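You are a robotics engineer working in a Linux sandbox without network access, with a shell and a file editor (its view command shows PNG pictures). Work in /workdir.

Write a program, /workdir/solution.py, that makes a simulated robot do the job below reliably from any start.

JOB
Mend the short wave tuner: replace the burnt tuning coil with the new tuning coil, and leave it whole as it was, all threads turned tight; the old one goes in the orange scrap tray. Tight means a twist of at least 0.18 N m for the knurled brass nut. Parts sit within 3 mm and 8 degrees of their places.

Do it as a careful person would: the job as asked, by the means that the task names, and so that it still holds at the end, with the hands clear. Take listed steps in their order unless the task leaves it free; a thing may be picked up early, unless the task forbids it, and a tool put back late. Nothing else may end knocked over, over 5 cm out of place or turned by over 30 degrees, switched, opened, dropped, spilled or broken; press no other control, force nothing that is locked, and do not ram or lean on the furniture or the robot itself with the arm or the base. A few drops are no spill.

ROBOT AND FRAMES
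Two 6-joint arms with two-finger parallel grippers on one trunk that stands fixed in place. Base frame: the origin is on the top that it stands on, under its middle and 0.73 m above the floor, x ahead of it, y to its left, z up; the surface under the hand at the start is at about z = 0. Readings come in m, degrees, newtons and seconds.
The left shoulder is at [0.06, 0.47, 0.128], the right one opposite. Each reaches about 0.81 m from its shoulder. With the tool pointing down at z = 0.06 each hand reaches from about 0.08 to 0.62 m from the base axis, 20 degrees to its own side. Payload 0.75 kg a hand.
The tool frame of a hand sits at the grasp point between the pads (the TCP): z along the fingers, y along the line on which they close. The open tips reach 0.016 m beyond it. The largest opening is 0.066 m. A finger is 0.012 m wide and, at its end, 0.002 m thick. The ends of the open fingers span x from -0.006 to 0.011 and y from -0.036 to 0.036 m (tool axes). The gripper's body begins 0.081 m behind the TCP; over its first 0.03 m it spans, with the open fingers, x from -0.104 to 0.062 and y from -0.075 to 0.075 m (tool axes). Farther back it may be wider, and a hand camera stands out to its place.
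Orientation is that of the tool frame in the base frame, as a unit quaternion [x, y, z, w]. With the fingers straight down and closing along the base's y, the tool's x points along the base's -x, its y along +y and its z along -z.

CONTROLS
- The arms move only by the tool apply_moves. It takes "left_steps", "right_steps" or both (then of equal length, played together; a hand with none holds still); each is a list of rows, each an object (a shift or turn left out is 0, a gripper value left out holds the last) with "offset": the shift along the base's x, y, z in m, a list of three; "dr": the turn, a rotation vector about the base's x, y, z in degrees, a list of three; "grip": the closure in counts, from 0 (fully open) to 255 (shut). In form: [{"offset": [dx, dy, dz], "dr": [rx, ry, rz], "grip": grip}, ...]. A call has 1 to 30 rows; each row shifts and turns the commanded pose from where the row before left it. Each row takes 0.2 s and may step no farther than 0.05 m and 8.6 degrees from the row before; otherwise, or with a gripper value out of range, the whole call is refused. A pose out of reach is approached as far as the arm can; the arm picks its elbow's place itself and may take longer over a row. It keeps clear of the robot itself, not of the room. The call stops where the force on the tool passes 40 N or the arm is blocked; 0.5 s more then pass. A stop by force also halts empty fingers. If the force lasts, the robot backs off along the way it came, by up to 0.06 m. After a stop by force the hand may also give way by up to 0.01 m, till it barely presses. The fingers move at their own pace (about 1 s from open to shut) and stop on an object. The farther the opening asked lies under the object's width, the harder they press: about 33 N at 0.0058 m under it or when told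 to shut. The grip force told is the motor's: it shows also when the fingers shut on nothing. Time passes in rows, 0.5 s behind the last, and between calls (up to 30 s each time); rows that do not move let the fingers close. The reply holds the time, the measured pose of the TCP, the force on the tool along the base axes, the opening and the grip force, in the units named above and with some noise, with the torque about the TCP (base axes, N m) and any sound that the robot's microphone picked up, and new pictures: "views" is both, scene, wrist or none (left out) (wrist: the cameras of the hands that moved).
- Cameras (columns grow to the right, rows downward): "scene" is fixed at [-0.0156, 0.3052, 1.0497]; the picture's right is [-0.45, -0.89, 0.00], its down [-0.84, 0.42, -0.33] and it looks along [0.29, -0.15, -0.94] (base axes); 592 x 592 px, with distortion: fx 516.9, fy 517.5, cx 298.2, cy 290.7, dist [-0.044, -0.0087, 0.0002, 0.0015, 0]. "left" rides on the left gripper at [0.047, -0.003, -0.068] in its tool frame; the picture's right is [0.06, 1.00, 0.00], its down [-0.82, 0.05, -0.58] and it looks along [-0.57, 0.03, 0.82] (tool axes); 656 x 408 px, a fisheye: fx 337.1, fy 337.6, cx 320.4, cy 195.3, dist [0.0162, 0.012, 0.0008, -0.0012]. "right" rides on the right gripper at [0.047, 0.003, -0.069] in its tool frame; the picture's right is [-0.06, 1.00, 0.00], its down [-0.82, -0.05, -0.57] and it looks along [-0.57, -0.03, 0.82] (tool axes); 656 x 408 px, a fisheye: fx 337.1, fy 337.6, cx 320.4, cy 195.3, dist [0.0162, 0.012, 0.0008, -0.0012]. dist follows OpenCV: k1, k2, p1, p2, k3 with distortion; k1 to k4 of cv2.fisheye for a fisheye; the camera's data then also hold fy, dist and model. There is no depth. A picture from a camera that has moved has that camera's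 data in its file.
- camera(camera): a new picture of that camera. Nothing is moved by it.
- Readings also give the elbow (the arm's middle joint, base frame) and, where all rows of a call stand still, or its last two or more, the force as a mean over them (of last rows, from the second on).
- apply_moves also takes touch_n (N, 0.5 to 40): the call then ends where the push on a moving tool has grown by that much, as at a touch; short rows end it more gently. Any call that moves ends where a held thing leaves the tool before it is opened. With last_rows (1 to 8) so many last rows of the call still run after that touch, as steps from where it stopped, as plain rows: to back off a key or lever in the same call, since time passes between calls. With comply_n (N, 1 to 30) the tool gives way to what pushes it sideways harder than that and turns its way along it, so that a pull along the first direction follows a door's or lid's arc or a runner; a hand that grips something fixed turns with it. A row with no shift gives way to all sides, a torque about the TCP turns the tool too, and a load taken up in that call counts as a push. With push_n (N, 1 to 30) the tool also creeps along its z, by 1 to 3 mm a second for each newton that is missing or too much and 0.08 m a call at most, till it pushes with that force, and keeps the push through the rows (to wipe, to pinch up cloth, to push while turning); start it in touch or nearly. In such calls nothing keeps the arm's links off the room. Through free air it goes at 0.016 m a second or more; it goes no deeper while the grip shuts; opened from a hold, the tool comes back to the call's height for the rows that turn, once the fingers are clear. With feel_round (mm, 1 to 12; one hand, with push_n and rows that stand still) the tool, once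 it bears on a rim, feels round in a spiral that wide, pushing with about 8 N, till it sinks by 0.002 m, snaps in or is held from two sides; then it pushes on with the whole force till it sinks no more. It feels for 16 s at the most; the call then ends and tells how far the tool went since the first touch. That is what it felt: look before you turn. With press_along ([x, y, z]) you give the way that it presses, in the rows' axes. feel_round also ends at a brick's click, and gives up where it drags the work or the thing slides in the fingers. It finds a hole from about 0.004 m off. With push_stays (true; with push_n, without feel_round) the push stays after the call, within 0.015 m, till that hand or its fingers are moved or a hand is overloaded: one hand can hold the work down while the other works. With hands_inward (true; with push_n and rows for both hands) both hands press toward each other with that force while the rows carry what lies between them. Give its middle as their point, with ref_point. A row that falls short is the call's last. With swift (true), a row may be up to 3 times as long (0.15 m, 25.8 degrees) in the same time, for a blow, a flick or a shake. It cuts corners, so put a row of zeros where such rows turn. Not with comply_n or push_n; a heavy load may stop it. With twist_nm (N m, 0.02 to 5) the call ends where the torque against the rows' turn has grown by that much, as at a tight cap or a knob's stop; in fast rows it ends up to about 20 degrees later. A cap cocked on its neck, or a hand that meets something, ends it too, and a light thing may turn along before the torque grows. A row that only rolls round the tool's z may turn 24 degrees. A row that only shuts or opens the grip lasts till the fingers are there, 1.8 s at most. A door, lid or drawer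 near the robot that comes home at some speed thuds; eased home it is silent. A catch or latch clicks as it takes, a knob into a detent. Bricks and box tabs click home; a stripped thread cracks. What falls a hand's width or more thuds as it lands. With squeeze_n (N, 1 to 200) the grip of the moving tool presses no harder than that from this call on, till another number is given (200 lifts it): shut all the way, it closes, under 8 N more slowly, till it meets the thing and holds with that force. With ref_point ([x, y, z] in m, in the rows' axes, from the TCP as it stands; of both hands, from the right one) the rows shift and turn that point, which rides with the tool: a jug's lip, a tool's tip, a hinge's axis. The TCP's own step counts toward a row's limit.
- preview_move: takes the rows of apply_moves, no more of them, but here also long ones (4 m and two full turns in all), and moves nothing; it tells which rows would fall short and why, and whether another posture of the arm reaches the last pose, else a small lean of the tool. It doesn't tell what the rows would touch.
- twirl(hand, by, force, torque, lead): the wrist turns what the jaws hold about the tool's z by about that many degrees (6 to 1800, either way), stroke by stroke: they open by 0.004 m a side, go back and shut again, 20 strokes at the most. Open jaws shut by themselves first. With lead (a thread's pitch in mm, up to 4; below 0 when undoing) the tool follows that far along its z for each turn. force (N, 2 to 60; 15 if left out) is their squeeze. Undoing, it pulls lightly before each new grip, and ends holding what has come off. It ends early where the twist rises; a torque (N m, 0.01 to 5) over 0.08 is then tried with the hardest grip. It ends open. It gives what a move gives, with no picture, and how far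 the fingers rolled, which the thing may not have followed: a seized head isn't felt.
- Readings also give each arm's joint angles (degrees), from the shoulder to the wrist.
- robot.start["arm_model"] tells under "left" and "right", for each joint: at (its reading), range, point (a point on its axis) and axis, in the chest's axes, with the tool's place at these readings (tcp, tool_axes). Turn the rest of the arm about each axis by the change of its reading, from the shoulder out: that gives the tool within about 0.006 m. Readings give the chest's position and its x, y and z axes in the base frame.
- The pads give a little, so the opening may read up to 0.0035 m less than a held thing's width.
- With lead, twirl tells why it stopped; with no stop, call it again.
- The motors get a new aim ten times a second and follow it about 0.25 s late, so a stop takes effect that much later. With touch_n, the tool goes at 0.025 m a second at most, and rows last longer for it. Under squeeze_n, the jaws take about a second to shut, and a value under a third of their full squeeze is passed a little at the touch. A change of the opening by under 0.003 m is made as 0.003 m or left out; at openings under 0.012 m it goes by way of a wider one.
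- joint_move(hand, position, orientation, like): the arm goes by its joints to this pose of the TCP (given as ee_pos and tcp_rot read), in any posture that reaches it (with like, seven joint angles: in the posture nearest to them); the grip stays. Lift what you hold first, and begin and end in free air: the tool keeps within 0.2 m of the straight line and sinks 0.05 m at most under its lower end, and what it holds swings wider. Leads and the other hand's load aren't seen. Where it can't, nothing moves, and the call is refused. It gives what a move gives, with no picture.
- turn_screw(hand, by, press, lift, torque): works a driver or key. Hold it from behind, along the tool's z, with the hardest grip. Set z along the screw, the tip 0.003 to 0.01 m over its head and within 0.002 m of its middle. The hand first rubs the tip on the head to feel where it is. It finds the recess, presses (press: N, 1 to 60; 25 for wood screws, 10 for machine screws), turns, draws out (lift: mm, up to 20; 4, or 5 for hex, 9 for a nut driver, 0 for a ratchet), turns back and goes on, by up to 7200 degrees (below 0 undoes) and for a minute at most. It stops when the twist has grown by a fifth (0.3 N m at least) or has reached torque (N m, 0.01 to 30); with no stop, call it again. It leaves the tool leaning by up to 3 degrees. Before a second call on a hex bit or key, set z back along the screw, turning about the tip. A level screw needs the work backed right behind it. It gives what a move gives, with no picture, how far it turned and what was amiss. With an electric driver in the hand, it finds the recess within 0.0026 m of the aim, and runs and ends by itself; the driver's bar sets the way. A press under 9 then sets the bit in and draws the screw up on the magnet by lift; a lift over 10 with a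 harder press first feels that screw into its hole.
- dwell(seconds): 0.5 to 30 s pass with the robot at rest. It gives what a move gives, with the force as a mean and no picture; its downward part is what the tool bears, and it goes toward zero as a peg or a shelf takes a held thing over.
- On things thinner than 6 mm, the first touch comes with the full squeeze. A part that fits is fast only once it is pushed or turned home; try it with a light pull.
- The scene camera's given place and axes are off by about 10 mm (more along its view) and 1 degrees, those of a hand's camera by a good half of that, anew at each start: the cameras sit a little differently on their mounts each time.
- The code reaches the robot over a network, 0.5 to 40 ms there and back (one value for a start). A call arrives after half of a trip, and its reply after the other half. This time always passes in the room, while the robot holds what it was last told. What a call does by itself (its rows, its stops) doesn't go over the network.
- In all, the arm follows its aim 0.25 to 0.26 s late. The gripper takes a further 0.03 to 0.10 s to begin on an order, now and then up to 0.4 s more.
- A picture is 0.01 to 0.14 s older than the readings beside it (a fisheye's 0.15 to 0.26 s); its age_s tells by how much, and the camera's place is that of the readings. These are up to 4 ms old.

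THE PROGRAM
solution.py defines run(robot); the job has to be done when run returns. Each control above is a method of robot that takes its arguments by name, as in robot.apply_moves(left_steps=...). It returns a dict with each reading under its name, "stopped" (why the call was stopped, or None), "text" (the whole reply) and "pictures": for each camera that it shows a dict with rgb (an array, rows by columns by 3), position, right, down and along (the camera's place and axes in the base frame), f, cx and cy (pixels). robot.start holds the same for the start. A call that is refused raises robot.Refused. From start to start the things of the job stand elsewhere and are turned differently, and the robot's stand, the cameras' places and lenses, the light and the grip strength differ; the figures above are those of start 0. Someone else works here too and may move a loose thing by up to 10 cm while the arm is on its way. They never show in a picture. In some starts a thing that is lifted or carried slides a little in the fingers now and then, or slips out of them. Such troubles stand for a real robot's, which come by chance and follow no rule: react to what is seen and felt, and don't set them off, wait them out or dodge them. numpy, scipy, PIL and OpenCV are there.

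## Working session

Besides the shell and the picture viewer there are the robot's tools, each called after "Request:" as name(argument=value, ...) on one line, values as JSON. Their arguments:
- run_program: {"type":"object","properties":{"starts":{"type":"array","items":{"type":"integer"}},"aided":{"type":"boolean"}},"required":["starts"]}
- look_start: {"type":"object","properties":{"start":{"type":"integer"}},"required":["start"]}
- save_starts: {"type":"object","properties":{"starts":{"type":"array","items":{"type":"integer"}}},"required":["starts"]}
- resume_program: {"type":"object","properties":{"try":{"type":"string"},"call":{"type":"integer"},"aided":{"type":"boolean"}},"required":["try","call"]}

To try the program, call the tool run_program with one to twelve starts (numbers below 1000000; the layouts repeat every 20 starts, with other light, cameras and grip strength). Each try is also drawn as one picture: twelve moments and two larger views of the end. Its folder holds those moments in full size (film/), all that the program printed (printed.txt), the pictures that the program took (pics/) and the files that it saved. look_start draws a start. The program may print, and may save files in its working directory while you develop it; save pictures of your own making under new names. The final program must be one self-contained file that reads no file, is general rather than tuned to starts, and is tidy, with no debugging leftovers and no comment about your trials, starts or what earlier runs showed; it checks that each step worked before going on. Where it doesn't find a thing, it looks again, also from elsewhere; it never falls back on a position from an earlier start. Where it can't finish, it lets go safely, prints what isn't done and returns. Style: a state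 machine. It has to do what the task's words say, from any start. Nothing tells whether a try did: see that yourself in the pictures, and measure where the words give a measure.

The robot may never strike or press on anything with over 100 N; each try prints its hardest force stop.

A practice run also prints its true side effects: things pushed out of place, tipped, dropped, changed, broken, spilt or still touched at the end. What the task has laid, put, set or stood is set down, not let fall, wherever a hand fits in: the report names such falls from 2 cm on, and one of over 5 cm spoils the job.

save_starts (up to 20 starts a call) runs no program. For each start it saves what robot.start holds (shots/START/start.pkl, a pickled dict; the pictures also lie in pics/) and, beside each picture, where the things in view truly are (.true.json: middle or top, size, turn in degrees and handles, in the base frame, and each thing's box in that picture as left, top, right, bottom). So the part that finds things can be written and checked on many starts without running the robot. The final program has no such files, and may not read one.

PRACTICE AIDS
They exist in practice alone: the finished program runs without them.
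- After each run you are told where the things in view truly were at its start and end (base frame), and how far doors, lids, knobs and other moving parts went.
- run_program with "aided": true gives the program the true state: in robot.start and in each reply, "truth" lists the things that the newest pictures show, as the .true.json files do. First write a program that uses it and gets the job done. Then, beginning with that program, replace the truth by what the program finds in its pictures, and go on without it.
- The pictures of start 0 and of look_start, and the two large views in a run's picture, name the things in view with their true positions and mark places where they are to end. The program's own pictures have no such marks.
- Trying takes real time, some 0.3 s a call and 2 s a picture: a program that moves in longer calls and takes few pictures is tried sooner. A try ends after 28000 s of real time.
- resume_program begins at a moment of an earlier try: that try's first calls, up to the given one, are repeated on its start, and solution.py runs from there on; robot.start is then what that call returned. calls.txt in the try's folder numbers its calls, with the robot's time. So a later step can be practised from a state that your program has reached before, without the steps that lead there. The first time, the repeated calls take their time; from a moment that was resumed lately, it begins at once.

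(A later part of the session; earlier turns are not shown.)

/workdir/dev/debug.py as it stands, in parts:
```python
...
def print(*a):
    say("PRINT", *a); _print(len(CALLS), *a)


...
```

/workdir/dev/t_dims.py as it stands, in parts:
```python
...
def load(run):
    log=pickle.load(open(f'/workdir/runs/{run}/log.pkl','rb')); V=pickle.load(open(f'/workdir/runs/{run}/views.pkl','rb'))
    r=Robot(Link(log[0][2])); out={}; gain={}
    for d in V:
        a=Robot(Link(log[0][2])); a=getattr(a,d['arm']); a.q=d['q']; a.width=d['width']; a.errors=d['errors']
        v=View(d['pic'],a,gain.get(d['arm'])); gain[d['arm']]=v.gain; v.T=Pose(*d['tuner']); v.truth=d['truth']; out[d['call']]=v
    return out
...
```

```bash
cd /workdir; awk '/STATE lay_on_nut/{p=1} p' runs/016_start2/log.txt | grep -v "^ *[0-9]* view" | cut -c1-150 | head -150
```

```text
 295 STATE lay_on_nut
 298   see nut 55/0.75 [242.5 -41.5  19.9]  err [ 0.5 -1.3 -3.6] tilt 2/0
 298 plan nut ('right', 0, array([66.5, 28.2, 88.3,  2. , 61.3, 25.3]))
 302   see nut 54/0.75 [241.6 -42.   21.8]  err [-0.4 -1.8 -1.7] tilt 1/0
 308   settle False 5
 309 gripped r w 23.7 F [-0.4 -0.3  3.4] tw -0.02 load [-103.2    2.1   21.6]
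 313   check r w 23.7 F [-0.1  0.2 -1.8] tw 0.03 load [-103.5    1.    66. ]
 313   hold True 3 45/0.85 change [ 1.3  0.  -1.8  0.5  1.4 -0. ] err [-1.5 -3.5  0.3] tilt 1/1
 316   check r w 23.7 F [-4.2 -5.2 -2.8] tw -0.01 load [ 12.8  11.2 170.3]
 316   hold True 3 48/0.92 change [ 0.2 -0.  -0.4  0.   0.4 -0. ] err [-1.1 -4.4  1.2] tilt 0/1
 316   tuner True 1 85/0.92 rod moved in view [-0.6 -0.1 -0.3] err [ 0.  -3.2  0. ] tilt 0/0
 320   check r w 23.5 F [3.7 6.2 0.7] tw -0.01 load [ -0.4  -0.3 156.9]
 320   hold True 3 51/0.98 change [-0.3  0.   0.5 -0.1 -0.6  0. ] err [-0.4 -3.1  0.9] tilt 1/1
 321   settle True 0
 322   check r w 23.5 F [ 1.3  1.7 13.4] tw -0.04 load [  0.5   1.3 154.7]
 325   settle True 2
 326   check r w 23.5 F [4.8 5.7 5. ] tw -0.08 load [  2.8   1.4 154.8]
 330   settle True 3
 331   check r w 23.5 F [ 1.8  3.4 11.4] tw 0.02 load [  1.    2.6 154.8]
 334   check r w 23.5 F [-1.5 -2.  -1.3] tw 0.07 load [ -0.4   0.8 159.2]
 334   hold True 3 49/0.94 change [ 0.1 -0.  -0.2 -0.1  0.5  0. ] err [-0.6 -3.5  0.9] tilt 1/1
 337   settle True 2
 338   check r w 23.5 F [2.9 5.  4.6] tw 0.03 load [ -1.1   1.5 155. ]
 345   settle False 6
 346   check r w 23.5 F [4.8 3.3 5.2] tw 0.08 load [ -0.6  -0.5 147.7]
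 348 STATE lay_on_nut
 352   tuner True 1 154/0.96 rod moved in view [-0.4 -0.4  0. ] err [-1.4 -4.7  0. ] tilt 0/0
 352   see nut 60/0.83 [343.6 -45.4 147.3] rod err [-0.4 -4.4  0.8] tilt 0/0
 352 STATE tighten_nut
 352 plan nut ('right', 0, array([56.3, 32.7, 56.2,  0.8, 90.4,  0.7]))
 356   tuner True 1 128/0.96 rod moved in view [-0.1 -0.2  0.1] err [-2.  -4.9  0. ] tilt 0/0
 356   see nut 62/0.86 [343.2 -45.8 147.7] rod err [-0.8 -4.8  1.2] tilt 0/0
 359   settle True 2
 360 gripped r w 23.5 F [3.6 7.4 0.3] tw -0.05 load [  0.3   0.7 147.3]
 362   roll -145.6 r w 36.5 F [3.6 4.7 0.9] tw -0.02 load [  2.2  -0.3 146.7]
 366   settle True 4
 367   check r w 25.0 F [2.8 4.8 1.3] tw 0.07 load [  1.3   0.8 146.7]
 368   exert [-0. -0. -2.] r w 25.0 F [1.3 0.9 4.5] tw -0.05 load [  1.1   0.7 146.6]
 369   roll 41.0 r w 24.2 F [-0.2 -1.1  0.6] tw 0.10 load [ -0.1   0.4 146.2]
 370   roll 41.0 r w 24.2 F [-1.3 -1.9  1.1] tw 0.10 load [ -0.    0.6 145.9]
 371   roll 41.0 r w 24.2 F [1.8 0.6 1.1] tw 0.11 load [  0.1   0.6 145.8]
 372   roll 41.0 r w 24.2 F [-0.5 -1.9 -0.4] tw 0.09 load [  0.4   0.5 145.7]
 373   roll 41.0 r w 24.1 F [1.5 2.5 5.8] tw 0.08 load [  0.3   0.5 145.5]
 374   roll 41.0 r w 24.1 F [3.  3.9 7.1] tw 0.06 load [  0.3   0.6 145.2]
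 375   roll 41.0 r w 24.1 F [1.8 3.4 7.7] tw 0.12 load [  0.2   0.5 145.1]
 377   roll -287.4 r w 36.1 F [ 1.4  2.5 -0.1] tw -0.05 load [  1.6  -0.4 140.3]
 380   settle True 3
 381   check r w 25.7 F [-0.2 -0.8 -0.1] tw 0.09 load [  0.4   0.3 147.4]
 382   exert [-0. -0. -2.] r w 25.7 F [2.  3.  5.9] tw -0.03 load [  0.4   0.4 147.3]
 383   roll 41.0 r w 25.7 F [-0.7 -0.6  0. ] tw 0.06 load [  0.3   0.4 147.3]
 384   roll 41.0 r w 25.7 F [-1.1  0.1  1.4] tw 0.08 load [  0.4   0.4 147. ]
 385   roll 41.0 r w 25.7 F [-1.4 -1.7 -0.5] tw 0.06 load [  0.3   0.3 146.9]
 386   roll 41.0 r w 25.7 F [-0.9 -2.4 -0.5] tw 0.08 load [  0.   -0.1 146.8]
 387   roll 41.0 r w 24.1 F [-1.   0.   1.5] tw 0.08 load [ -1.8   0.5 146.5]
 388   roll 41.0 r w 24.1 F [3.3 5.  7.1] tw 0.10 load [ -1.2   1.9 146.3]
 389   roll 41.0 r w 24.1 F [2.6 5.8 4.5] tw 0.06 load [ -0.    2.5 146.3]
 391   roll -287.3 r w 36.1 F [ 0.   1.5 -0.1] tw -0.05 load [  0.7  -0.6 141.3]
 395   settle True 4
 396   check r w 25.7 F [-2.  -2.5  1.1] tw -0.09 load [  0.6   0.5 146.5]
 397   exert [-0. -0. -2.] r w 25.7 F [1.4 1.1 3.7] tw 0.03 load [  0.6   0.7 146.5]
 398   roll 41.0 r w 25.7 F [-0.4 -1.7  0.5] tw 0.02 load [  0.5   0.4 146.4]
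 399   roll 41.0 r w 25.7 F [-0.6 -0.7 -0.8] tw 0.10 load [  0.3   0.2 146.1]
 400   roll 41.0 r w 25.7 F [-1.4 -1.4  0.4] tw 0.06 load [  0.2   0.1 146. ]
 401   roll 41.0 r w 25.7 F [-1.7 -3.6 -0.8] tw 0.05 load [ -0.1   0.1 145.9]
 402   roll 41.0 r w 25.7 F [2.9 3.1 5.6] tw 0.08 load [ -0.4   0.4 145.7]
 403   roll 41.0 r w 25.7 F [3.1 4.1 5.4] tw 0.02 load [ -0.2   0.8 145.5]
 404   roll 41.0 r w 25.7 F [1.4 1.5 2.6] tw 0.08 load [  0.    1.  145.4]
 406   roll -287.7 r w 36.7 F [1.6 2.4 1.5] tw -0.01 load [  1.5  -0.4 143.6]
 410   settle True 4
 411   check r w 25.7 F [-2.3 -5.8 -0.6] tw 0.08 load [  0.6   0.5 146.4]
 412   exert [-0. -0. -2.] r w 25.7 F [2.8 3.9 6.7] tw 0.02 load [  0.6   0.7 146.2]
 413   roll 41.0 r w 25.7 F [-0.7 -1.8  0.5] tw 0.05 load [  0.6   0.3 146.2]
 414   roll 41.0 r w 25.7 F [-1.5 -3.3  0.5] tw 0.09 load [  0.5   0.1 146.1]
 415   roll 41.0 r w 25.7 F [2.5 1.9 3.3] tw 0.05 load [  0.2   0.1 146. ]
 416   roll 41.0 r w 25.7 F [2.7 3.4 4.6] tw 0.07 load [ -0.1   0.2 145.7]
 417   roll 41.0 r w 25.7 F [0.5 0.4 1.9] tw 0.05 load [ -0.2   0.4 145.6]
 418   roll 41.0 r w 25.7 F [3.1 3.6 3.7] tw 0.10 load [ -0.    0.8 145.4]
 419   roll 41.0 r w 25.7 F [2.1 4.5 5.9] tw 0.08 load [  0.1   0.9 145.2]
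 421   roll -287.8 r w 36.7 F [1.8 3.1 0.2] tw -0.05 load [  1.7  -0.6 141.1]
 423   settle True 2
 424   check r w 24.1 F [-2.1 -3.1 -0.3] tw -0.10 load [  1.4   0.8 147.9]
 425   exert [-0. -0. -2.] r w 24.1 F [ 0.  -0.3  1.5] tw -0.03 load [  1.4   0.8 147.8]
 426   roll 41.0 r w 24.2 F [-1.8 -2.5 -0.5] tw 0.09 load [  1.4   0.2 147.7]
 427   roll 41.0 r w 24.2 F [-2.1 -4.8 -0.5] tw 0.08 load [  0.9  -0.6 147.5]
 428   roll 41.0 r w 24.2 F [-2.  -1.6  2.5] tw 0.06 load [  0.4  -0.7 147.5]
 429   roll 41.0 r w 24.2 F [-1.4 -2.4  1.9] tw 0.08 load [ -0.3  -0.1 147.2]
 430   roll 41.0 r w 24.2 F [-0.4  0.   3.2] tw 0.08 load [ -0.4   0.7 146.9]
 431   roll 41.0 r w 24.2 F [1.4 1.6 6.6] tw 0.06 load [ -0.4   1.2 146.7]
 432   roll 41.0 r w 24.2 F [1.2 3.7 7. ] tw 0.07 load [  0.2   1.5 146.6]
 434   roll -287.5 r w 36.1 F [2.9 3.6 1.8] tw -0.02 load [  2.2   0.6 145. ]
 437   settle True 3
 438   check r w 25.7 F [ 0.7 -0.2  0.6] tw 0.02 load [  0.5   0.7 142.6]
 439   exert [-0. -0. -2.] r w 25.7 F [3.2 4.7 7.1] tw 0.01 load [  0.5   0.8 142.6]
 440   roll 41.0 r w 25.7 F [-1.9 -2.4  0.2] tw 0.09 load [  0.5   0.6 142.3]
 441   roll 41.0 r w 25.7 F [-2.9 -3.9  0.8] tw 0.05 load [  0.4   0.6 142.3]
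 442   roll 41.0 r w 25.6 F [-2.1 -3.2  0.4] tw 0.05 load [  0.1   0.6 141.8]
 443   roll 41.0 r w 25.6 F [2.2 1.9 5.5] tw 0.04 load [  0.1   0.6 141.7]
 444   roll 41.0 r w 25.4 F [1.6 2.5 4.7] tw 0.06 load [  0.2   0.9 141.4]
 445   roll 41.0 r w 24.2 F [1.8 1.3 6.1] tw 0.12 load [  0.7   0.3 140.8]
 446   roll 41.0 r w 24.1 F [2.1 2.9 5.4] tw 0.08 load [  0.4   0.1 140.6]
 448   roll -288.2 r w 36.1 F [1.8 1.6 1.3] tw -0.08 load [  2.9  -0.3 138.4]
 449   settle True 1
 450   check r w 25.7 F [ 4.1  4.8 -0.4] tw 0.01 load [  1.1   0.8 143.1]
 451   exert [-0. -0. -2.] r w 25.7 F [1.7 0.9 4.8] tw -0.01 load [  1.    0.8 142.9]
 452   roll 41.0 r w 25.7 F [1.  0.7 2.1] tw 0.06 load [  1.1   0.1 142.9]
 453   roll 41.0 r w 25.7 F [-2.2 -3.7  0.4] tw 0.10 load [  0.7  -0.3 142.7]
 454   roll 41.0 r w 25.7 F [-2.  -3.5  1.1] tw 0.07 load [  0.1  -0.4 142.3]
 455   roll 41.0 r w 25.7 F [1.1 0.2 3.9] tw 0.08 load [ -0.5  -0.2 142.2]
 456   roll 41.0 r w 25.7 F [2.5 3.4 7.2] tw 0.08 load [ -0.7   0.5 142. ]
 457   roll 41.0 r w 25.7 F [2.5 3.5 6.8] tw 0.09 load [ -0.5   1.2 141.8]
 458   roll 41.0 r w 25.7 F [2.2 3.9 7.8] tw 0.06 load [  0.1   1.3 141.6]
 460   roll -288.6 r w 35.7 F [4.4 4.7 5.1] tw -0.05 load [  1.7   0.6 137.8]
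 463   settle True 3
 464   check r w 25.4 F [-2.2 -3.7  0.1] tw 0.04 load [  1.3   0.8 142.4]
 465   exert [-0. -0. -2.] r w 25.4 F [1.8 3.6 8.1] tw 0.06 load [  1.3   1.1 142.1]
 466   roll 41.0 r w 25.4 F [ 0.2  0.3 -0.2] tw 0.09 load [  1.2   0.3 141.9]
 467   roll 41.0 r w 25.4 F [1.6 1.  3.2] tw 0.10 load [  0.8  -0.4 141.8]
 468   roll 41.0 r w 25.4 F [-0.9 -1.7  0.7] tw 0.08 load [  0.1  -0.7 141.5]
 469   roll 41.0 r w 25.2 F [-1.1 -2.2  0.3] tw 0.07 load [ -0.4  -0.4 141.5]
 470   roll 41.0 r w 25.5 F [-0.9  1.4  3.8] tw 0.19 load [ -1.5   0.1 141.4]
 471   roll 41.0 r w 22.5 F [1.9 7.1 7.4] tw 0.10 load [ -6.8   6.2 140.4]
 472   roll 41.0 r w 14.0 F [ 9.7 14.1  6.2] tw 0.14 load [  3.    6.2 140.9]
 474   roll -287.8 r w 34.7 F [ 6.9 -9.4  1.8] tw -0.23 load [ 43.1 -31.5 143. ]
 478   settle False 4
 479   check r w 0.0 F [10.5 -5.8  4.3] tw -0.14 load [ 26.9 -16.4 141.2]
 479 PRINT tighten_nut: the nut has left the fingers
 479 STATE recover
 484   see nut 67/0.93 [361.9 -52.2 148.1]  err [ -6.3 -11.3   7.6] tilt 2/0
 484 STATE tighten_nut
 484 plan nut ('right', 0, array([53.9, 36. , 50.3,  1.6, 94.8, 28.3]))
 488   see nut 64/0.89 [366.8 -44.9 141.3]  err [-1.4 -4.   0.8] tilt 2/0
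 488 PRINT tighten_nut: the nut is not where it was
 488 STATE recover
 489 STATE tighten_nut
 489 plan nut ('right', 0, array([53.9, 38.2, 47.7,  1.7, 94.9, 13.6]))
 492   see nut 54/0.75 [366.9 -44.9 141.7]  err [-1.3 -4.1  1.2] tilt 2/0
 498   settle False 5
 499 PRINT tighten_nut: the fingers missed the nut
 499 STATE recover
 500 STATE tighten_nut
 500 plan nut ('right', 0, array([54.2, 38.7, 46.8,  1. , 95.7, 13. ]))
 504   see nut 47/0.70 [367.  -44.9 141.3]  err [-1.1 -4.1  0.8] tilt 2/0
 510   settle False 5
 511 gripped r w 24.6 F [ 0.5 -2.5  6.9] tw 0.11 load [ 24.4   1.4 138.1]
 513   roll -157.6 r w 36.7 F [7.6 4.7 5. ] tw -0.19 load [ 36.   -1.8 138.2]
 517   settle False 4
 518   check r w 25.4 F [ 4.1 -0.2  6.5] tw 0.01 load [ 23.    1.  138.3]
 519   exert [-0. -0. -2.] r w 25.4 F [-0.9 -2.2  9.2] tw -0.08 load [ 22.9   0.9 138.1]
 520   roll 41.0 r w 25.9 F [ 1.8  1.1 13.4] tw 0.17 load [ 18.1   3.8 138.3]
 521   roll 41.0 r w 23.1 F [ 5.1 10.3  7.4] tw 0.35 load [ 15.7  13.2 138.2]
```

```bash
cd /workdir; grep -E "STATE|PRINT|!!|plan|  tuner" runs/016_start0/log.txt | cut -c1-130 | awk '!/  tuner/ || NR%4==0' | head -120
```

```text
   0 STATE survey
   4   tuner True 1 141/0.81 rod moved in view [ 1.7 -0.   0.1] err [-3.  -5.8  0. ] tilt 0/0
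  17   tuner True 1 144/0.80 rod moved in view [ 1.8  2.1 -2.4] err [-6.2 -2.4  0. ] tilt 0/0
  27 STATE take_off_nut
  30 plan nut ('left', 0, array([56. , 29.7, 62.8, -1.9, 87.7, -5.3]))
  95 STATE take_off_nut
  95 STATE take_off_can
  99   tuner True 1 104/0.76 rod moved in view [ 0.3 -0.4 -0.4] err [-7.2 -2.7  0. ] tilt 0/0
  99 plan can ('left', 0, array([56.1, 30.7, 67.5, -2. , 82. , -5.2]))
 116 STATE take_off_can
 116 STATE unplug_burnt_coil
 144 !! ['heard: pop']
 157   tuner True 1 125/0.91 rod moved in view [-0.2 -0.9 -0.2] err [-7.  -3.3  0. ] tilt 0/0
 157 STATE unplug_burnt_coil
 198   tuner True 1 123/0.89 rod moved in view [-0.2 -0.4 -0.2] err [-7.2 -2.9  0. ] tilt 0/0
 198 STATE unplug_burnt_coil
 232   tuner True 1 131/0.94 rod moved in view [-0.  -0.6 -0.3] err [-7.3 -3.7  0. ] tilt 0/0
 232 STATE unplug_burnt_coil
 267   tuner True 1 120/0.90 rod moved in view [-0.4 -0.8  0.1] err [-7.7 -3.2  0. ] tilt 0/0
 267 STATE unplug_burnt_coil
 303   tuner True 1 121/0.88 rod moved in view [-0.3 -0.6  0.1] err [-6.8 -3.5  0. ] tilt 0/0
 303 STATE unplug_burnt_coil
 344   tuner True 1 126/0.91 rod moved in view [-0.7 -1.   0. ] err [-7.5 -3.3  0. ] tilt 0/0
 344 STATE unplug_burnt_coil
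 384   tuner True 1 127/0.94 rod moved in view [-0.3 -0.6  0.3] err [-7.4 -2.5  0. ] tilt 0/0
 384 STATE unplug_burnt_coil
 420   tuner True 1 127/0.95 rod moved in view [-0.5 -0.9 -0.2] err [-7.8 -3.5  0. ] tilt 0/0
 420 STATE unplug_burnt_coil
 461   tuner True 1 119/0.88 rod moved in view [-0.5 -0.5 -0.1] err [-8.1 -2.9  0. ] tilt 0/0
 461 STATE unplug_burnt_coil
 501   tuner True 1 121/0.90 rod moved in view [-0.7 -0.6  0.3] err [-7.3 -2.3  0. ] tilt 0/0
 501 STATE unplug_burnt_coil
 540   tuner True 1 123/0.92 rod moved in view [-0.4 -0.6  0. ] err [-7.4 -3.1  0. ] tilt 0/0
 540 STATE unplug_burnt_coil
 577   tuner True 1 125/0.92 rod moved in view [-0.5 -0.7 -0.3] err [-8.1 -3.   0. ] tilt 0/0
 577 STATE unplug_burnt_coil
 618   tuner True 1 126/0.93 rod moved in view [-0.2 -0.6 -0.1] err [-7.9 -2.7  0. ] tilt 0/0
 618 STATE unplug_burnt_coil
 658   tuner True 1 123/0.92 rod moved in view [-0.2 -0.7  0.1] err [-7.9 -3.1  0. ] tilt 0/0
 658 STATE unplug_burnt_coil
 699   tuner True 1 118/0.89 rod moved in view [-0.5 -0.7  0.1] err [-8.6 -3.   0. ] tilt 0/0
 699 STATE unplug_burnt_coil
 737   tuner True 1 121/0.90 rod moved in view [-0.3 -0.6 -0.1] err [-7.6 -2.5  0. ] tilt 0/0
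 737 STATE unplug_burnt_coil
 773   tuner True 1 122/0.90 rod moved in view [-0.1 -0.8  0. ] err [-7.5 -3.1  0. ] tilt 0/0
 773 STATE unplug_burnt_coil
 809   tuner True 1 120/0.88 rod moved in view [-0.6 -0.5 -0.1] err [-8.1 -2.8  0. ] tilt 0/0
 809 STATE unplug_burnt_coil
 847   tuner True 1 126/0.93 rod moved in view [-0.4 -0.7  0.2] err [-8.  -2.6  0. ] tilt 0/0
 847 STATE unplug_burnt_coil
 884   tuner True 1 127/0.93 rod moved in view [-0.1 -0.5 -0.1] err [-8.3 -3.2  0. ] tilt 0/0
 884 STATE unplug_burnt_coil
 922   tuner True 1 114/0.86 rod moved in view [-0.4 -0.7  0. ] err [-8.5 -2.8  0. ] tilt 0/0
 922 STATE unplug_burnt_coil
 959   tuner True 1 126/0.92 rod moved in view [-0.6 -0.8  0.1] err [-8.9 -2.6  0. ] tilt 0/0
 959 STATE unplug_burnt_coil
 997   tuner True 1 120/0.90 rod moved in view [-0.5 -0.7  0. ] err [-7.9 -2.3  0. ] tilt 0/0
 997 STATE unplug_burnt_coil
1038   tuner True 1 105/0.85 rod moved in view [-0.6 -0.8 -0. ] err [-8.1 -3.2  0. ] tilt 0/0
1038 STATE unplug_burnt_coil
1038 STATE scrap_burnt_coil
1046 plan burnt coil ('right', -55, array([46.2, 46.6, 56.7, 53.6, 77.6, 77.2]))
1067 STATE scrap_burnt_coil
1071 STATE lay_on_new_coil
1075 plan new coil ('left', -55, array([  20.5,    0. ,  140.7,   51.5,   44.1, -118.1]))
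1107 STATE lay_on_new_coil
1111 STATE plug_new_coil
1111 plan new coil ('left', 0, array([57.4, 33.3, 63. , -1.9, 84.2, -4.4]))
1132 !! ['heard: snap']
1141   tuner True 1 130/0.86 rod moved in view [-0.3  0.2  0.1] err [-7.  -0.3  0. ] tilt 0/0
1141 STATE put_on_can
1144 plan can ('left', 0, array([43. , 42.2, 56.1, -2.2, 81.6, -2.2]))
1177 STATE put_on_can
1180 STATE lay_on_nut
1183 plan nut ('left', 0, array([68.6, 28.3, 88.3, -2. , 63.7, 22.7]))
1196   tuner True 1 70/0.82 rod moved in view [ 0.5 -0.4 -0.5] err [-7.  -0.2  0. ] tilt 0/0
1210 STATE lay_on_nut
1214 STATE tighten_nut
1214 plan nut ('left', 0, array([57.5, 32.9, 56.5, -2. , 91.1, -4.2]))
```

```bash
cd /workdir; awk '/STATE lay_on_nut/{p=1} p' runs/016_start0/log.txt | grep -v "^ *[0-9]* view" | cut -c1-130 | awk 'NR<24 || NR>95' | head -120; awk '$1>519' runs/016_start2/log.txt | grep -v "^ *[0-9]* view" | cut -c1-130 | head -42
```

```text
1180 STATE lay_on_nut
1183   see scrap tray 88/0.76 [ 332.8 -193.4   -2.2]  err [-8.2  0.6 -2.2] tilt 0/0
1183   see burnt coil 58/0.60 [ 331.1 -159.3   27.5]  err [-8.5  2.7 -2.2] tilt 91/90
1183   see nut 62/0.86 [227.   45.7  19.6]  err [-8.   1.7 -3.9] tilt 0/0
1183 plan nut ('left', 0, array([68.6, 28.3, 88.3, -2. , 63.7, 22.7]))
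1187   see nut 56/0.77 [227.6  45.8  20.6]  err [-7.5  1.8 -2.9] tilt 0/0
1188   settle True 0
1189 gripped l w 23.8 F [0.1 1.1 3.4] tw 0.04 load [-105.9    1.4   20.7]
1193   check l w 23.8 F [-0.3 -0.6 -1.6] tw -0.02 load [-104.7   -1.6   71. ]
1193   hold True 3 52/0.96 change [-0.3 -0.  -1.4 -0.2  1.1  0. ] err [-7.8  2.2 -1.1] tilt 1/1
1196   check l w 23.8 F [-4.  6. -2.] tw 0.03 load [ 14.5 -13.5 171.9]
1196   hold True 3 50/0.93 change [-0.1  0.   0.1  0.   0.2 -0. ] err [-7.9  0.5  0.4] tilt 1/2
1196   tuner True 1 70/0.82 rod moved in view [ 0.5 -0.4 -0.5] err [-7.  -0.2  0. ] tilt 0/0
1200   check l w 23.8 F [ 3.1 -6.3  0.1] tw 0.03 load [ -0.7   0.4 158. ]
1200   hold True 3 54/1.00 change [ 0.  -0.  -0.  -0.2  0.   0. ] err [-7.3  0.1  0.5] tilt 0/1
1207   settle False 6
1208   check l w 23.8 F [ 3.7 -6.4 -0.7] tw -0.03 load [ -0.4   1.  149.1]
1210 STATE lay_on_nut
1214   tuner True 1 113/0.76 rod moved in view [-0.4  0.7 -0.1] err [-7.2  0.5  0. ] tilt 0/0
1214   see nut 72/1.00 [333.6  43.2 146.3] rod err [-7.4  0.3 -0.2] tilt 1/0
1214 STATE tighten_nut
1214 plan nut ('left', 0, array([57.5, 32.9, 56.5, -2. , 91.1, -4.2]))
1218   tuner True 1 106/0.83 rod moved in view [-0.1 -0.1  0. ] err [-7.7  0.6  0. ] tilt 0/0
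1316   exert [-0. -0. -2.] l w 25.9 F [ 2.3 -3.7  7.9] tw -0.03 load [  0.2  -0.7 142.5]
1317   roll 41.0 l w 24.1 F [ 1.8 -1.   6.6] tw 0.07 load [ -0.4  -0.5 141.3]
1318   roll 41.0 l w 24.1 F [ 2.5 -2.3  7.4] tw 0.04 load [ -0.7  -0.  141.1]
1319   roll 41.0 l w 24.1 F [ 0.5 -0.7  8.1] tw 0.06 load [ -0.5   0.8 141.1]
1320   roll 41.0 l w 24.1 F [-0.9  3.3  0.9] tw 0.08 load [ -0.    1.2 140.9]
1321   roll 41.0 l w 24.1 F [0.9 1.  0.4] tw 0.04 load [  0.9   1.2 140.8]
1322   roll 41.0 l w 24.1 F [ 1.1 -1.5  3.6] tw 0.11 load [  1.4   0.6 140.7]
1323   roll 41.0 l w 24.1 F [ 1.5 -2.4  2.1] tw 0.04 load [  1.5  -0.1 140.6]
1325   roll -287.4 l w 36.0 F [-1.3  3.8 -1.5] tw -0.05 load [ -2.4   2.  138.2]
1326   settle True 1
1327   check l w 25.6 F [-2.2 -0.6  2.5] tw -0.01 load [  0.   -1.  142.7]
1328   exert [-0. -0. -2.] l w 25.2 F [ 2.2 -3.5  8. ] tw -0.03 load [ -0.   -1.6 141.3]
1329   roll 41.0 l w 24.1 F [ 1.3 -2.5  5.5] tw 0.05 load [ -1.   -1.4 139.4]
1330   roll 41.0 l w 24.1 F [ 1.2 -0.1  5.8] tw 0.05 load [ -1.5  -0.  139.2]
1331   roll 41.0 l w 24.1 F [-0.9  1.6  1.9] tw 0.10 load [ -1.2   1.1 139.1]
1332   roll 41.0 l w 24.1 F [0.2 1.9 2.3] tw 0.10 load [ -0.4   1.9 139. ]
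1333   roll 41.0 l w 24.1 F [-0.3  2.2  0.3] tw 0.07 load [  1.1   2.1 138.9]
1334   roll 41.0 l w 24.1 F [ 2.2 -1.5 -0.7] tw 0.07 load [  2.1   1.  138.7]
1335   roll 41.0 l w 24.1 F [ 2.9 -3.6  2.6] tw 0.12 load [  2.2  -0.3 138.6]
1337   roll -287.6 l w 36.4 F [-1.2  3.9  0.1] tw -0.08 load [ -4.8  -0.9 138.2]
1338   settle True 1
1339   check l w 25.6 F [-1.1  0.1  1.1] tw 0.01 load [  0.4   0.4 140.4]
1340   exert [-0. -0. -2.] l w 25.6 F [ 3.1 -3.   6.2] tw -0.03 load [  0.4   0.2 138.8]
1341   roll 41.0 l w 25.2 F [ 1.3 -2.5  6.4] tw 0.23 load [  0.3   0.1 137.9]
1342   roll 5.0 l w 25.6 F [ 1.2 -4.3  6.9] tw 0.20 load [ -0.4  -0.5 137.9]
1343   roll 5.0 l w 25.9 F [ 0.2 -2.3  5.8] tw 0.14 load [ -1.4  -1.3 138. ]
1344   roll 5.0 l w 25.2 F [-0.4 -2.7  4.8] tw 0.16 load [ -2.7  -1.7 138.1]
1345   roll 5.0 l w 24.8 F [-1.4 -1.9  4.7] tw 0.13 load [ -3.9  -1.6 138. ]
1346   roll -1.5 l w 24.5 F [-0.9 -1.7  2.8] tw -0.13 load [ -4.1  -1.4 138. ]
1348   roll -61.0 l w 36.4 F [-1.3  1.6  0.9] tw -0.06 load [ -4.8  -2.4 138. ]
1352   settle True 4
1353   check l w 25.2 F [ 0.2 -0.6  0. ] tw -0.07 load [  0.2   0.  141.5]
1354   roll 0.6 l w 25.2 F [-0.5 -0.6 -0.6] tw 0.21 load [  0.2   0.  141.5]
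1355   roll 0.6 l w 25.2 F [-0.8  1.   0. ] tw 0.27 load [  0.2   0.1 141.5]
1356   roll 0.6 l w 25.2 F [-0.5 -0.9  0.3] tw 0.24 load [  0.2   0.1 141.5]
1357   roll 0.6 l w 25.2 F [ 0.3 -2.1  0.4] tw 0.24 load [  0.1   0.1 141.5]
1358   roll 0.6 l w 25.2 F [-1.3 -0.7  0.3] tw 0.28 load [  0.2   0.1 141.5]
1359   roll 0.6 l w 25.2 F [ 0.7 -1.9  0.8] tw 0.27 load [  0.2   0.  141.5]
1360   roll 0.6 l w 25.2 F [-0.5 -1.9 -0.3] tw 0.32 load [  0.2   0.  141.5]
1361   roll 0.6 l w 25.2 F [-2.7  1.9  0. ] tw 0.31 load [  0.2   0.  141.5]
1362   roll 0.6 l w 25.2 F [ 0.  -1.3  0.3] tw 0.31 load [  0.2   0.1 141.5]
1363   roll 0.6 l w 25.2 F [-0.5 -1.5  0.4] tw 0.33 load [  0.2   0.1 141.5]
1364   roll 0.6 l w 25.2 F [ 0.2 -2.9  0.3] tw 0.39 load [  0.2   0.1 141.5]
1365   roll 0.6 l w 25.2 F [-1.2  0.9 -0.6] tw 0.36 load [  0.2   0.2 141.5]
1366   roll 0.6 l w 25.2 F [ 0.1 -2.1  0.3] tw 0.34 load [  0.2   0.1 141.5]
1367   roll 0.6 l w 25.2 F [-1.4  0.4 -0.9] tw 0.39 load [  0.2   0.2 141.5]
1368   roll 0.6 l w 25.2 F [-0.1 -1.9 -0.5] tw 0.39 load [  0.2   0.2 141.5]
1369   roll 0.6 l w 25.2 F [-0.3 -1.9  0.9] tw 0.36 load [  0.2   0.2 141.5]
1370   roll 0.6 l w 25.2 F [ 0.5 -2.6  0.7] tw 0.39 load [  0.4   0.3 141.4]
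1371   roll 0.6 l w 25.2 F [-2.8  1.9 -0.5] tw 0.32 load [  0.4   0.5 141.4]
1372   roll 0.6 l w 25.2 F [-2.6  3.3  0.9] tw 0.33 load [  0.5   0.5 141.4]
1373   roll 0.6 l w 25.2 F [-0.2  1.1  0. ] tw 0.36 load [  0.5   0.7 141.4]
1374   roll 0.6 l w 25.2 F [-0.6  0.8  0.4] tw 0.35 load [  0.5   0.7 141.5]
1375   roll 0.6 l w 25.2 F [-2.1  3.   0.4] tw 0.31 load [  0.6   0.9 141.5]
1376   roll 0.6 l w 25.6 F [-1.1  2.9  0.3] tw 0.33 load [  0.5   1.  141.7]
1377   roll 0.6 l w 25.6 F [0.1 0.3 1.6] tw 0.30 load [  0.6   1.  141.7]
1378   roll 0.6 l w 25.6 F [ 0.2 -1.8  2.3] tw 0.34 load [  0.6   1.  141.7]
1379   roll -2.0 l w 25.6 F [-1.2  2.5 -0.5] tw -0.30 load [  0.5   1.  141.7]
1385   tuner True 1 145/0.84 rod moved in view [ 0.4  0.6 -0.2] err [-7.4  0.5  0. ] tilt 0/0
1385   see nut 72/1.00 [332.6  44.5 141.9] rod err [-8.4  0.6  1.4] tilt 1/0
 520   roll 41.0 r w 25.9 F [ 1.8  1.1 13.4] tw 0.17 load [ 18.1   3.8 138.3]
 521   roll 41.0 r w 23.1 F [ 5.1 10.3  7.4] tw 0.35 load [ 15.7  13.2 138.2]
 522   roll 5.0 r w 22.2 F [ 8.1 10.7  7.4] tw 0.34 load [ 17.2  13.4 138.2]
 523   roll 5.0 r w 22.1 F [10.3 16.  10.4] tw 0.35 load [ 18.8  13.1 138.1]
 524   roll 5.0 r w 22.0 F [11.1 13.8  9. ] tw 0.33 load [ 20.9  11.9 137.9]
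 525   roll 5.0 r w 20.2 F [10.4 13.6  9.2] tw 0.31 load [ 23.8  10.9 137.9]
 526   roll -1.5 r w 19.4 F [10.7 14.1 11.3] tw 0.14 load [ 24.5  10.5 138.2]
 528   roll -102.3 r w 35.7 F [ 3.3 -5.2  9.7] tw -0.20 load [ 36.3  -9.  137.9]
 532   settle False 4
 533   check r w 25.2 F [  0.2 -11.1   7.6] tw -0.03 load [ 30.   -5.4 138. ]
 534   roll 0.6 r w 25.2 F [ 5.8 -5.  13.7] tw 0.09 load [ 30.   -5.4 138.1]
 535   roll 0.6 r w 25.2 F [ 1.4 -9.8  7.3] tw 0.28 load [ 30.   -5.4 138. ]
 536   roll 0.6 r w 25.1 F [ 2.3 -9.3  7.1] tw 0.22 load [ 30.2  -5.4 138. ]
 537   roll 0.6 r w 25.1 F [ 2.2 -9.9  7.4] tw 0.19 load [ 30.2  -5.4 137.9]
 538   roll 0.6 r w 25.1 F [  2.3 -10.7   8.1] tw 0.26 load [ 30.2  -5.4 138. ]
 539   roll 0.6 r w 25.1 F [  2.  -10.3   7.9] tw 0.27 load [ 30.2  -5.4 138. ]
 540   roll 0.6 r w 25.1 F [  2.3 -11.5   7.6] tw 0.26 load [ 30.2  -5.4 137.9]
 541   roll 0.6 r w 25.1 F [  1.2 -10.8   6.9] tw 0.22 load [ 30.2  -5.4 137.9]
 542   roll 0.6 r w 25.1 F [ 2.8 -9.8  9. ] tw 0.35 load [ 30.2  -5.4 138. ]
 543   roll 0.6 r w 25.1 F [ 3.7 -9.7  8.7] tw 0.28 load [ 30.2  -5.4 138. ]
 544   roll 0.6 r w 25.1 F [  2.2 -10.6   8.1] tw 0.27 load [ 30.2  -5.5 138. ]
 545   roll 0.6 r w 25.1 F [ 2.6 -9.4  9. ] tw 0.33 load [ 30.2  -5.5 138. ]
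 546   roll 0.6 r w 25.1 F [  3.6 -10.8   9.1] tw 0.35 load [ 30.3  -5.5 138. ]
 547   roll 0.6 r w 25.1 F [  1.3 -13.    8.2] tw 0.36 load [ 30.2  -5.5 138. ]
 548   roll 0.6 r w 25.1 F [ 6.1 -6.3 14.4] tw 0.38 load [ 30.2  -5.5 138. ]
 549   roll 0.6 r w 25.1 F [  0.7 -13.2   7.2] tw 0.40 load [ 30.1  -5.5 138. ]
 550   roll 0.6 r w 25.1 F [ 6.2 -4.4 13. ] tw 0.28 load [ 30.1  -5.5 138. ]
 551   roll 0.6 r w 25.0 F [  1.3 -10.9   6.9] tw 0.26 load [ 30.   -5.6 137.9]
 552   roll 0.6 r w 25.0 F [  0.4 -13.1   7.9] tw 0.38 load [ 29.9  -5.6 138. ]
 553   roll 0.6 r w 25.0 F [ 5.1 -6.9 13.4] tw 0.42 load [ 30.   -5.5 138. ]
 554   roll 0.6 r w 25.0 F [ 5.  -6.5 13.1] tw 0.38 load [ 29.9  -5.6 138. ]
 555   roll 0.6 r w 25.0 F [ 5.2 -6.6 14.2] tw 0.38 load [ 29.8  -5.5 138. ]
 556   roll 0.6 r w 25.0 F [ 5.1 -7.2 12.1] tw 0.36 load [ 29.8  -5.6 138. ]
 557   roll 0.6 r w 25.0 F [ 6.  -7.2 14. ] tw 0.38 load [ 29.7  -5.6 138. ]
 558   roll 0.6 r w 24.8 F [ 6.  -7.8 13.9] tw 0.33 load [ 29.7  -5.7 138. ]
 559   roll -2.0 r w 24.8 F [ 4.4 -7.3 13.3] tw -0.26 load [ 29.7  -5.6 138. ]
 560 !! ["right hand out of reach, approached as far as the arm can: row 1 (row 1: the arm can't take that pose from this posture;
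 565   see nut 70/0.97 [371.2 -51.3 141.8]  err [-0.9 -3.4  1.3] tilt 1/0
 566 !! ['right hand out of reach, approached as far as the arm can: row 2 (row 2: joint 5 at its end (1 is at the shoulder); shor
 566 PRINT tighten_nut: the right hand did not get where it had to go
 566 STATE recover
 566 PRINT ^^^^^^^^^^^^^^^^^^^^^^^^^^^^^^^^^^^^^^^^^^^^^^^^^^^^^^^^^^^^^^^
```

```bash
cd /workdir
cat > solution.py <<'EOF'
import numpy as np
def run(robot):
    def tw(r): return r["right_ft_torque"][2]
    def show(tag, r, pic=False):
        s = f"{tag} tw {tw(r):.2f} w {r['right_gripper_width']*1e3:.1f} j {r['right_joint angles'][6]:.1f} p {np.round(np.array(r['right_ee_pos'])*1e3,1)} {r['stopped'] or ''} {r.get('heard') or ''}"
        if pic:
            t = robot.camera(camera="right")["truth"]
            s += " " + str([(x["name"][:5], x.get("yaw", x.get("turn"))) for x in t if x["name"] in ("knurled brass nut", "tuner case", "screening can")])
            if tag == "grip": print([x for x in t if "nut" in x["name"]])
        print(s)
    r = robot.apply_moves(right_steps=[{"grip": 255}], squeeze_n=200); show("grip", r, True)
    r = robot.apply_moves(right_steps=[{"dr": [0, 0, -5]}] * 30, twist_nm=0.1); show("run", r, True)
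    print([l for l in r["text"].split("\n") if not l.startswith(("left_", "right_", "chest"))])
    for k in range(21):
        r = robot.apply_moves(right_steps=[{"dr": [0, 0, -0.8]}]); show(k, r, k % 3 == 2)
    r = robot.dwell(seconds=1); show("dwell", r)
    r = robot.dwell(seconds=1); show("dwell", r)
    r = robot.apply_moves(right_steps=[{"grip": 110}]); show("open", r, True)
    r = robot.dwell(seconds=5); show("later", r, True)
EOF
```

```text
(no output)
```

Request:
resume_program(try="016_start2", call=467, aided=true)

```text
start 2: the program ran to its end; ended at 686 s after 38 calls; force stops 0; side effects: none; picture: runs/017_start2/film.png
truly, at the start (base frame, m): screening can middle [0.345, -0.04, 0.092], turned -90.0 degrees; new tuning coil middle [0.265, 0.208, 0.026], turned 176.0 degrees; knurled brass nut middle [0.345, -0.04, 0.134], turned -90.0 degrees; orange scrap tray top [0.345, -0.28, 0.014], turned -90.0 degrees; tuner case middle [0.345, 0.0, 0.076], turned -90.0 degrees; orange scrap tray middle [0.345, -0.28, 0.025], turned -90.0 degrees; tuner repair board middle [0.365, 0.0, 0.01], turned -90.0 degrees; tuner leaflet middle [0.645, 0.228, 0.133], turned -90.0 degrees; blue antistatic t-shirt middle [0.635, -0.118, 0.049], its own corners (two of the hem, then the upper outer ends) [[0.543, -0.126, 0.01], [0.645, -0.098, 0.007], [0.554, -0.246, 0.017], [0.567, -0.058, 0.006]], the middle of its top edge [0.743, -0.149, 0.01], 12% lying open; washing basket middle [0.643, -0.14, 0.06], turned -90.0 degrees; yellow measuring lead middle [0.462, -0.472, 0.002]
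truly, at the end (base frame, m): screening can middle [0.344, -0.042, 0.092], turned -56.0 degrees; new tuning coil middle [0.344, -0.042, 0.088], turned 89.0 degrees; knurled brass nut middle [0.344, -0.042, 0.134], turned 25.0 degrees; burnt tuning coil middle [0.355, -0.279, 0.03], turned 174.0 degrees; orange scrap tray top [0.347, -0.281, 0.014], turned -90.0 degrees; tuner case middle [0.345, -0.002, 0.076], turned -90.0 degrees; tuner repair board middle [0.365, -0.001, 0.01], turned -90.0 degrees; orange scrap tray middle [0.347, -0.281, 0.025], turned -90.0 degrees; black measuring lead middle [0.461, 0.472, 0.002]; red measuring lead middle [0.461, 0.525, 0.002]; blue antistatic t-shirt middle [0.635, -0.118, 0.049], its own corners (two of the hem, then the upper outer ends) [[0.543, -0.126, 0.01], [0.645, -0.098, 0.007], [0.554, -0.246, 0.017], [0.567, -0.058, 0.006]], the middle of its top edge [0.743, -0.149, 0.01], 12% lying open; washing basket middle [0.643, -0.14, 0.06], turned -90.0 degrees; black test plug middle [0.592, 0.458, 0.007], turned -90.0 degrees; black test plug middle [0.592, 0.486, 0.007], turned -90.0 degrees; red test plug middle [0.592, 0.511, 0.007], turned -90.0 degrees; red test plug middle [0.592, 0.539, 0.007], turned -90.0 degrees
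[{'name': 'knurled brass nut', 'centre': [0.344, -0.042, 0.135], 'size': [0.027, 0.027, 0.013], 'yaw': 156.0, 'tilt': 0, 'foot_top_z': [0.128, 0.141]}]
grip tw 0.04 w 24.6 j -62.0 p [343.3 -40.7 149.1]   [('scree', -56.0), ('knurl', 156.0), ('tuner', -90.0)]
run tw -0.14 w 23.9 j 58.7 p [340.3 -39.6 148.4] stopped in row 25 (right hand): the torque grew by the amount asked; the commanded pose is now the measured one  [('scree', -56.0), ('knurl', 30.0), ('tuner', -90.0)]
['time_s: 661.6', "right joints allow a turn about the tool's z of: [110.0, -230.0]", 'stopped in row 25 (right hand): the torque grew by the amount asked; the commanded pose is now the measured one']
0 tw 0.11 w 23.9 j 58.6 p [340.2 -39.7 148.4]  
1 tw 0.34 w 23.9 j 58.7 p [340.2 -39.7 148.4]  
2 tw 0.37 w 23.9 j 59.9 p [340.2 -39.6 148.4]   [('scree', -56.0), ('knurl', 29.0), ('tuner', -90.0)]
3 tw 0.34 w 23.9 j 60.5 p [340.2 -39.6 148.4]  
4 tw 0.38 w 23.9 j 61.0 p [340.2 -39.6 148.4]  
5 tw 0.39 w 23.9 j 62.1 p [340.2 -39.5 148.4]   [('scree', -56.0), ('knurl', 27.0), ('tuner', -90.0)]
6 tw 0.40 w 23.9 j 62.6 p [340.1 -39.5 148.4]  
7 tw 0.43 w 24.1 j 63.6 p [340.  -39.5 148.4]  
8 tw 0.41 w 24.1 j 64.2 p [339.9 -39.4 148.4]   [('scree', -56.0), ('knurl', 26.0), ('tuner', -90.0)]
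9 tw 0.38 w 24.1 j 65.2 p [339.3 -39.3 148.5]  
10 tw 0.37 w 24.1 j 66.0 p [339.2 -39.3 148.5]  
11 tw 0.40 w 24.1 j 67.0 p [339.  -39.2 148.5]   [('scree', -56.0), ('knurl', 26.0), ('tuner', -90.0)]
12 tw 0.35 w 24.1 j 67.5 p [338.9 -39.2 148.5]  
13 tw 0.35 w 24.1 j 68.3 p [338.8 -39.2 148.5]  
14 tw 0.36 w 24.2 j 69.2 p [338.8 -39.3 148.6]   [('scree', -56.0), ('knurl', 26.0), ('tuner', -90.0)]
15 tw 0.33 w 24.2 j 70.2 p [338.6 -39.2 148.6]  
16 tw 0.37 w 24.2 j 70.8 p [338.5 -39.2 148.6]  
17 tw 0.35 w 24.2 j 71.9 p [338.3 -39.1 148.6]   [('scree', -56.0), ('knurl', 26.0), ('tuner', -90.0)]
18 tw 0.21 w 24.1 j 72.5 p [338.2 -39.1 148.4]  
19 tw 0.14 w 23.9 j 74.2 p [337.8 -38.8 148.4]  
20 tw 0.12 w 23.9 j 74.4 p [337.8 -38.8 148.4]   [('scree', -56.0), ('knurl', 25.0), ('tuner', -90.0)]
dwell tw 0.11 w 23.9 j 74.5 p [337.8 -38.7 148.4]  
dwell tw 0.10 w 23.9 j 74.6 p [337.8 -38.7 148.4]  
open tw 0.05 w 38.0 j 74.8 p [338.6 -39.2 148.5]   [('scree', -56.0), ('knurl', 25.0), ('tuner', -90.0)]
later tw 0.05 w 38.0 j 74.8 p [338.8 -39.1 148.6]   [('scree', -56.0), ('knurl', 25.0), ('tuner', -90.0)]
```

```bash
cd /workdir
python3 -c "
import pickle
d=pickle.load(open('runs/016_start2/views.pkl','rb'))
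for i in list(range(557,566)):
    n,k,r=d['calls'][i]
    print(i+1,n,len(k.get('right_steps',[])),r.get('right_joint angles'),r.get('right_ee_pos'),[l for l in r['text'].split('\n') if 'reach' in l])
print(d['start']['arm_model']['right']['range'])
print(d['calls'][559][1])
"; grep -E "lowered|see can .* rod" runs/016_start*/log.txt | cut -c1-150 | grep -v "^runs/016_start0/log.txt: *[2-9][0-9][0-9] "; sed -n '/ 116 STATE unplug/,/ 157 STATE/p' runs/016_start0/log.txt | grep -v view | cut -c1-140
```

```text
558 apply_moves 1 [53.3, 37.7, 0.0, 49.2, 0.7, 94.1, -127.9] [0.3723, -0.0459, 0.1452] []
559 apply_moves 1 [53.3, 37.7, 0.0, 49.2, 0.7, 94.0, -127.9] [0.3723, -0.0459, 0.1452] []
560 apply_moves 1 [53.2, 37.6, 0.0, 49.3, 0.6, 94.0, -127.9] [0.3732, -0.0467, 0.1457] ["right hand out of reach, approached as far as the arm can: row 1 (row 1: the arm can't take that pose from this posture; short by 0.0 m and 4.0 degrees)"]
561 apply_moves 4 [55.7, 38.0, 0.0, 46.0, 0.4, 97.8, -124.2] [0.3539, -0.0364, 0.1592] []
562 apply_moves 22 [54.5, 44.7, 0.0, 16.9, 2.8, 121.7, 8.3] [0.3473, -0.0535, 0.2428] []
563 apply_moves 1 [54.5, 44.9, 0.0, 15.4, 2.8, 122.8, 8.4] [0.3462, -0.0553, 0.2479] []
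564 dwell 0 [54.5, 44.9, 0.0, 15.4, 2.8, 122.8, 8.4] [0.3463, -0.0553, 0.2479] []
565 camera 0 None None []
566 apply_moves 18 [54.4, 44.7, 0.0, 17.1, 3.0, 122.6, 9.4] [0.3451, -0.0563, 0.2419] ['right hand out of reach, approached as far as the arm can: row 2 (row 2: joint 5 at its end (1 is at the shoulder); short by 0.003 m and 3.0 degrees)']
[[-175.0, 175.0], [-104.0, 70.0], [0.0, 0.0], [2.0, 178.0], [-175.0, 175.0], [-105.0, 126.0], [-175.0, 175.0]]
{'right_steps': [{'grip': 100}], 'squeeze_n': 200}
runs/016_start0/log.txt:  93 lowered -2.0 l w 23.8 F [-1.3  0.3 10.3] tw -0.03 load [-106.    -1.6   21. ]
runs/016_start0/log.txt:  99   see can 80/0.62 [337.   57.6 128.2] rod err [-8.3 -2.6  0.2] tilt 1/0
runs/016_start0/log.txt: 102   see can 79/0.63 [337.5  57.8 128.8] rod err [-7.6 -2.2  0.8] tilt 0/0
runs/016_start0/log.txt: 114 lowered 0.8 l w 52.6 F [-1.6  0.2  8.7] tw -0.02 load [121.3  60.5  82.8]
runs/016_start0/log.txt: 149 lowered -1.2 l w 31.7 F [-3.5  3.3  3. ] tw 0.04 load [  0.3   3.3 127.3]
runs/016_start0/log.txt: 190 lowered -3.0 l w 31.7 F [0.5 2.5 5.8] tw -0.00 load [  0.1   2.8 126.7]
runs/016_start0/log.txt:1030 lowered 2.0 l w 30.2 F [-2.3  5.8 12.3] tw 0.01 load [  1.2   3.9 131.7]
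runs/016_start0/log.txt:1065 lowered 4.0 r w 30.2 F [-4.3 -6.7  8.6] tw 0.04 load [   5.  -207.4   34. ]
runs/016_start0/log.txt:1105 lowered 0.8 l w 31.7 F [0.1 2.6 2.4] tw 0.01 load [  0.3   0.3 126.8]
runs/016_start0/log.txt:1175 lowered 2.1 l w 52.2 F [0.4 0.8 9.5] tw -0.02 load [  1.   -0.5 130.1]
runs/016_start0/log.txt:1180   see can 79/0.61 [332.3  43.6 127.7] rod err [-8.8  0.5 -0.3] tilt 0/0
runs/016_start2/log.txt:  96 lowered 0.1 r w 23.8 F [-1.4 -1.5 11.7] tw 0.04 load [-104.1    0.8   23.1]
runs/016_start2/log.txt: 102   see can 79/0.62 [343.2 -43.7 128.5] rod err [-1.8 -2.9  0.5] tilt 0/0
runs/016_start2/log.txt: 105   see can 78/0.63 [343.  -43.8 128.5] rod err [-2.1 -2.9  0.5] tilt 0/0
runs/016_start2/log.txt: 116 lowered 0.4 r w 52.5 F [ 0.2 -1.2  9.2] tw -0.10 load [ 115.5 -100.4   82.4]
runs/016_start2/log.txt: 147 lowered 0.3 l w 31.5 F [ 2.  -0.1  9.1] tw 0.05 load [  0.5   2.3 128.7]
runs/016_start2/log.txt: 180 lowered 1.6 r w 30.0 F [-2.6 -1.2 12.8] tw -0.15 load [   1.  -268.7   31.6]
runs/016_start2/log.txt: 224 lowered 0.4 r w 31.5 F [-2.1  0.6  1.9] tw 0.04 load [ -0.5   1.2 126.4]
runs/016_start2/log.txt: 290 lowered 3.5 r w 51.7 F [-1.6 -1.6  9.2] tw 0.00 load [ -0.2   0.8 131.5]
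runs/016_start2/log.txt: 295   see can 79/0.63 [344.2 -45.2 127.9] rod err [ 0.3 -3.2 -0.1] tilt 0/0
 116 STATE unplug_burnt_coil
 119   see burnt coil 83/0.86 [337.3  57.1 116.8] rod err [-7.3 -3.9 -1.2] tilt 2/0
 127   settle False 4
 129   exert [ -0.  -0. -21.] r w 0.0 F [ 4.8 12.5 25.1] tw -0.16 tool [ -0.1 -53.5  73.2]
 133   see burnt coil 64/0.67 [337.6  57.7 117.5] rod err [-7.2 -3.8 -0.5] tilt 3/0
 139   settle True 5
 140 gripped l w 31.7 F [-0.5 -0.9  0.6] tw 0.01 load [ -0.2   1.2 117.1]
 141   exert [-0.5  0.7  6. ] l w 31.7 F [ 1.1 -0.5 -5.5] tw -0.15 load [ -0.    1.2 117.1]
 142   exert [-0.7  1.   8. ] l w 31.7 F [  0.5   0.8 -13.5] tw -0.15 load [  0.    1.2 117.1]
 143   exert [-0.8  1.2 10. ] l w 31.7 F [  1.8   0.4 -12.4] tw -0.24 load [  0.2   1.3 117.3]
 144 !! ['heard: pop']
 144   exert [-1.   1.5 12. ] l w 31.7 F [-1.9  4.4 -5. ] tw -0.08 load [  1.    0.9 122.1]
 145   exert [-1.2  1.7 14. ] l w 31.7 F [-3.6  6.1 -5.9] tw -0.08 load [  1.4   0.5 128.1]
 147   check l w 31.7 F [-1.   6.2 -5.9] tw -0.03 load [  1.4   0.6 128.5]
 147   hold True 8 28/0.47 change [ 6.9 -0.5 -4.2 -1.  -7.2  0.2] err [-7.3  0.7  1.1] tilt 10/1
 149 lowered -1.2 l w 31.7 F [-3.5  3.3  3. ] tw 0.04 load [  0.3   3.3 127.3]
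 157   see burnt coil 77/0.80 [337.3  56.3 118. ] rod err [-7.3 -3.8 -1. ] tilt 2/0
 157 STATE unplug_burnt_coil
```

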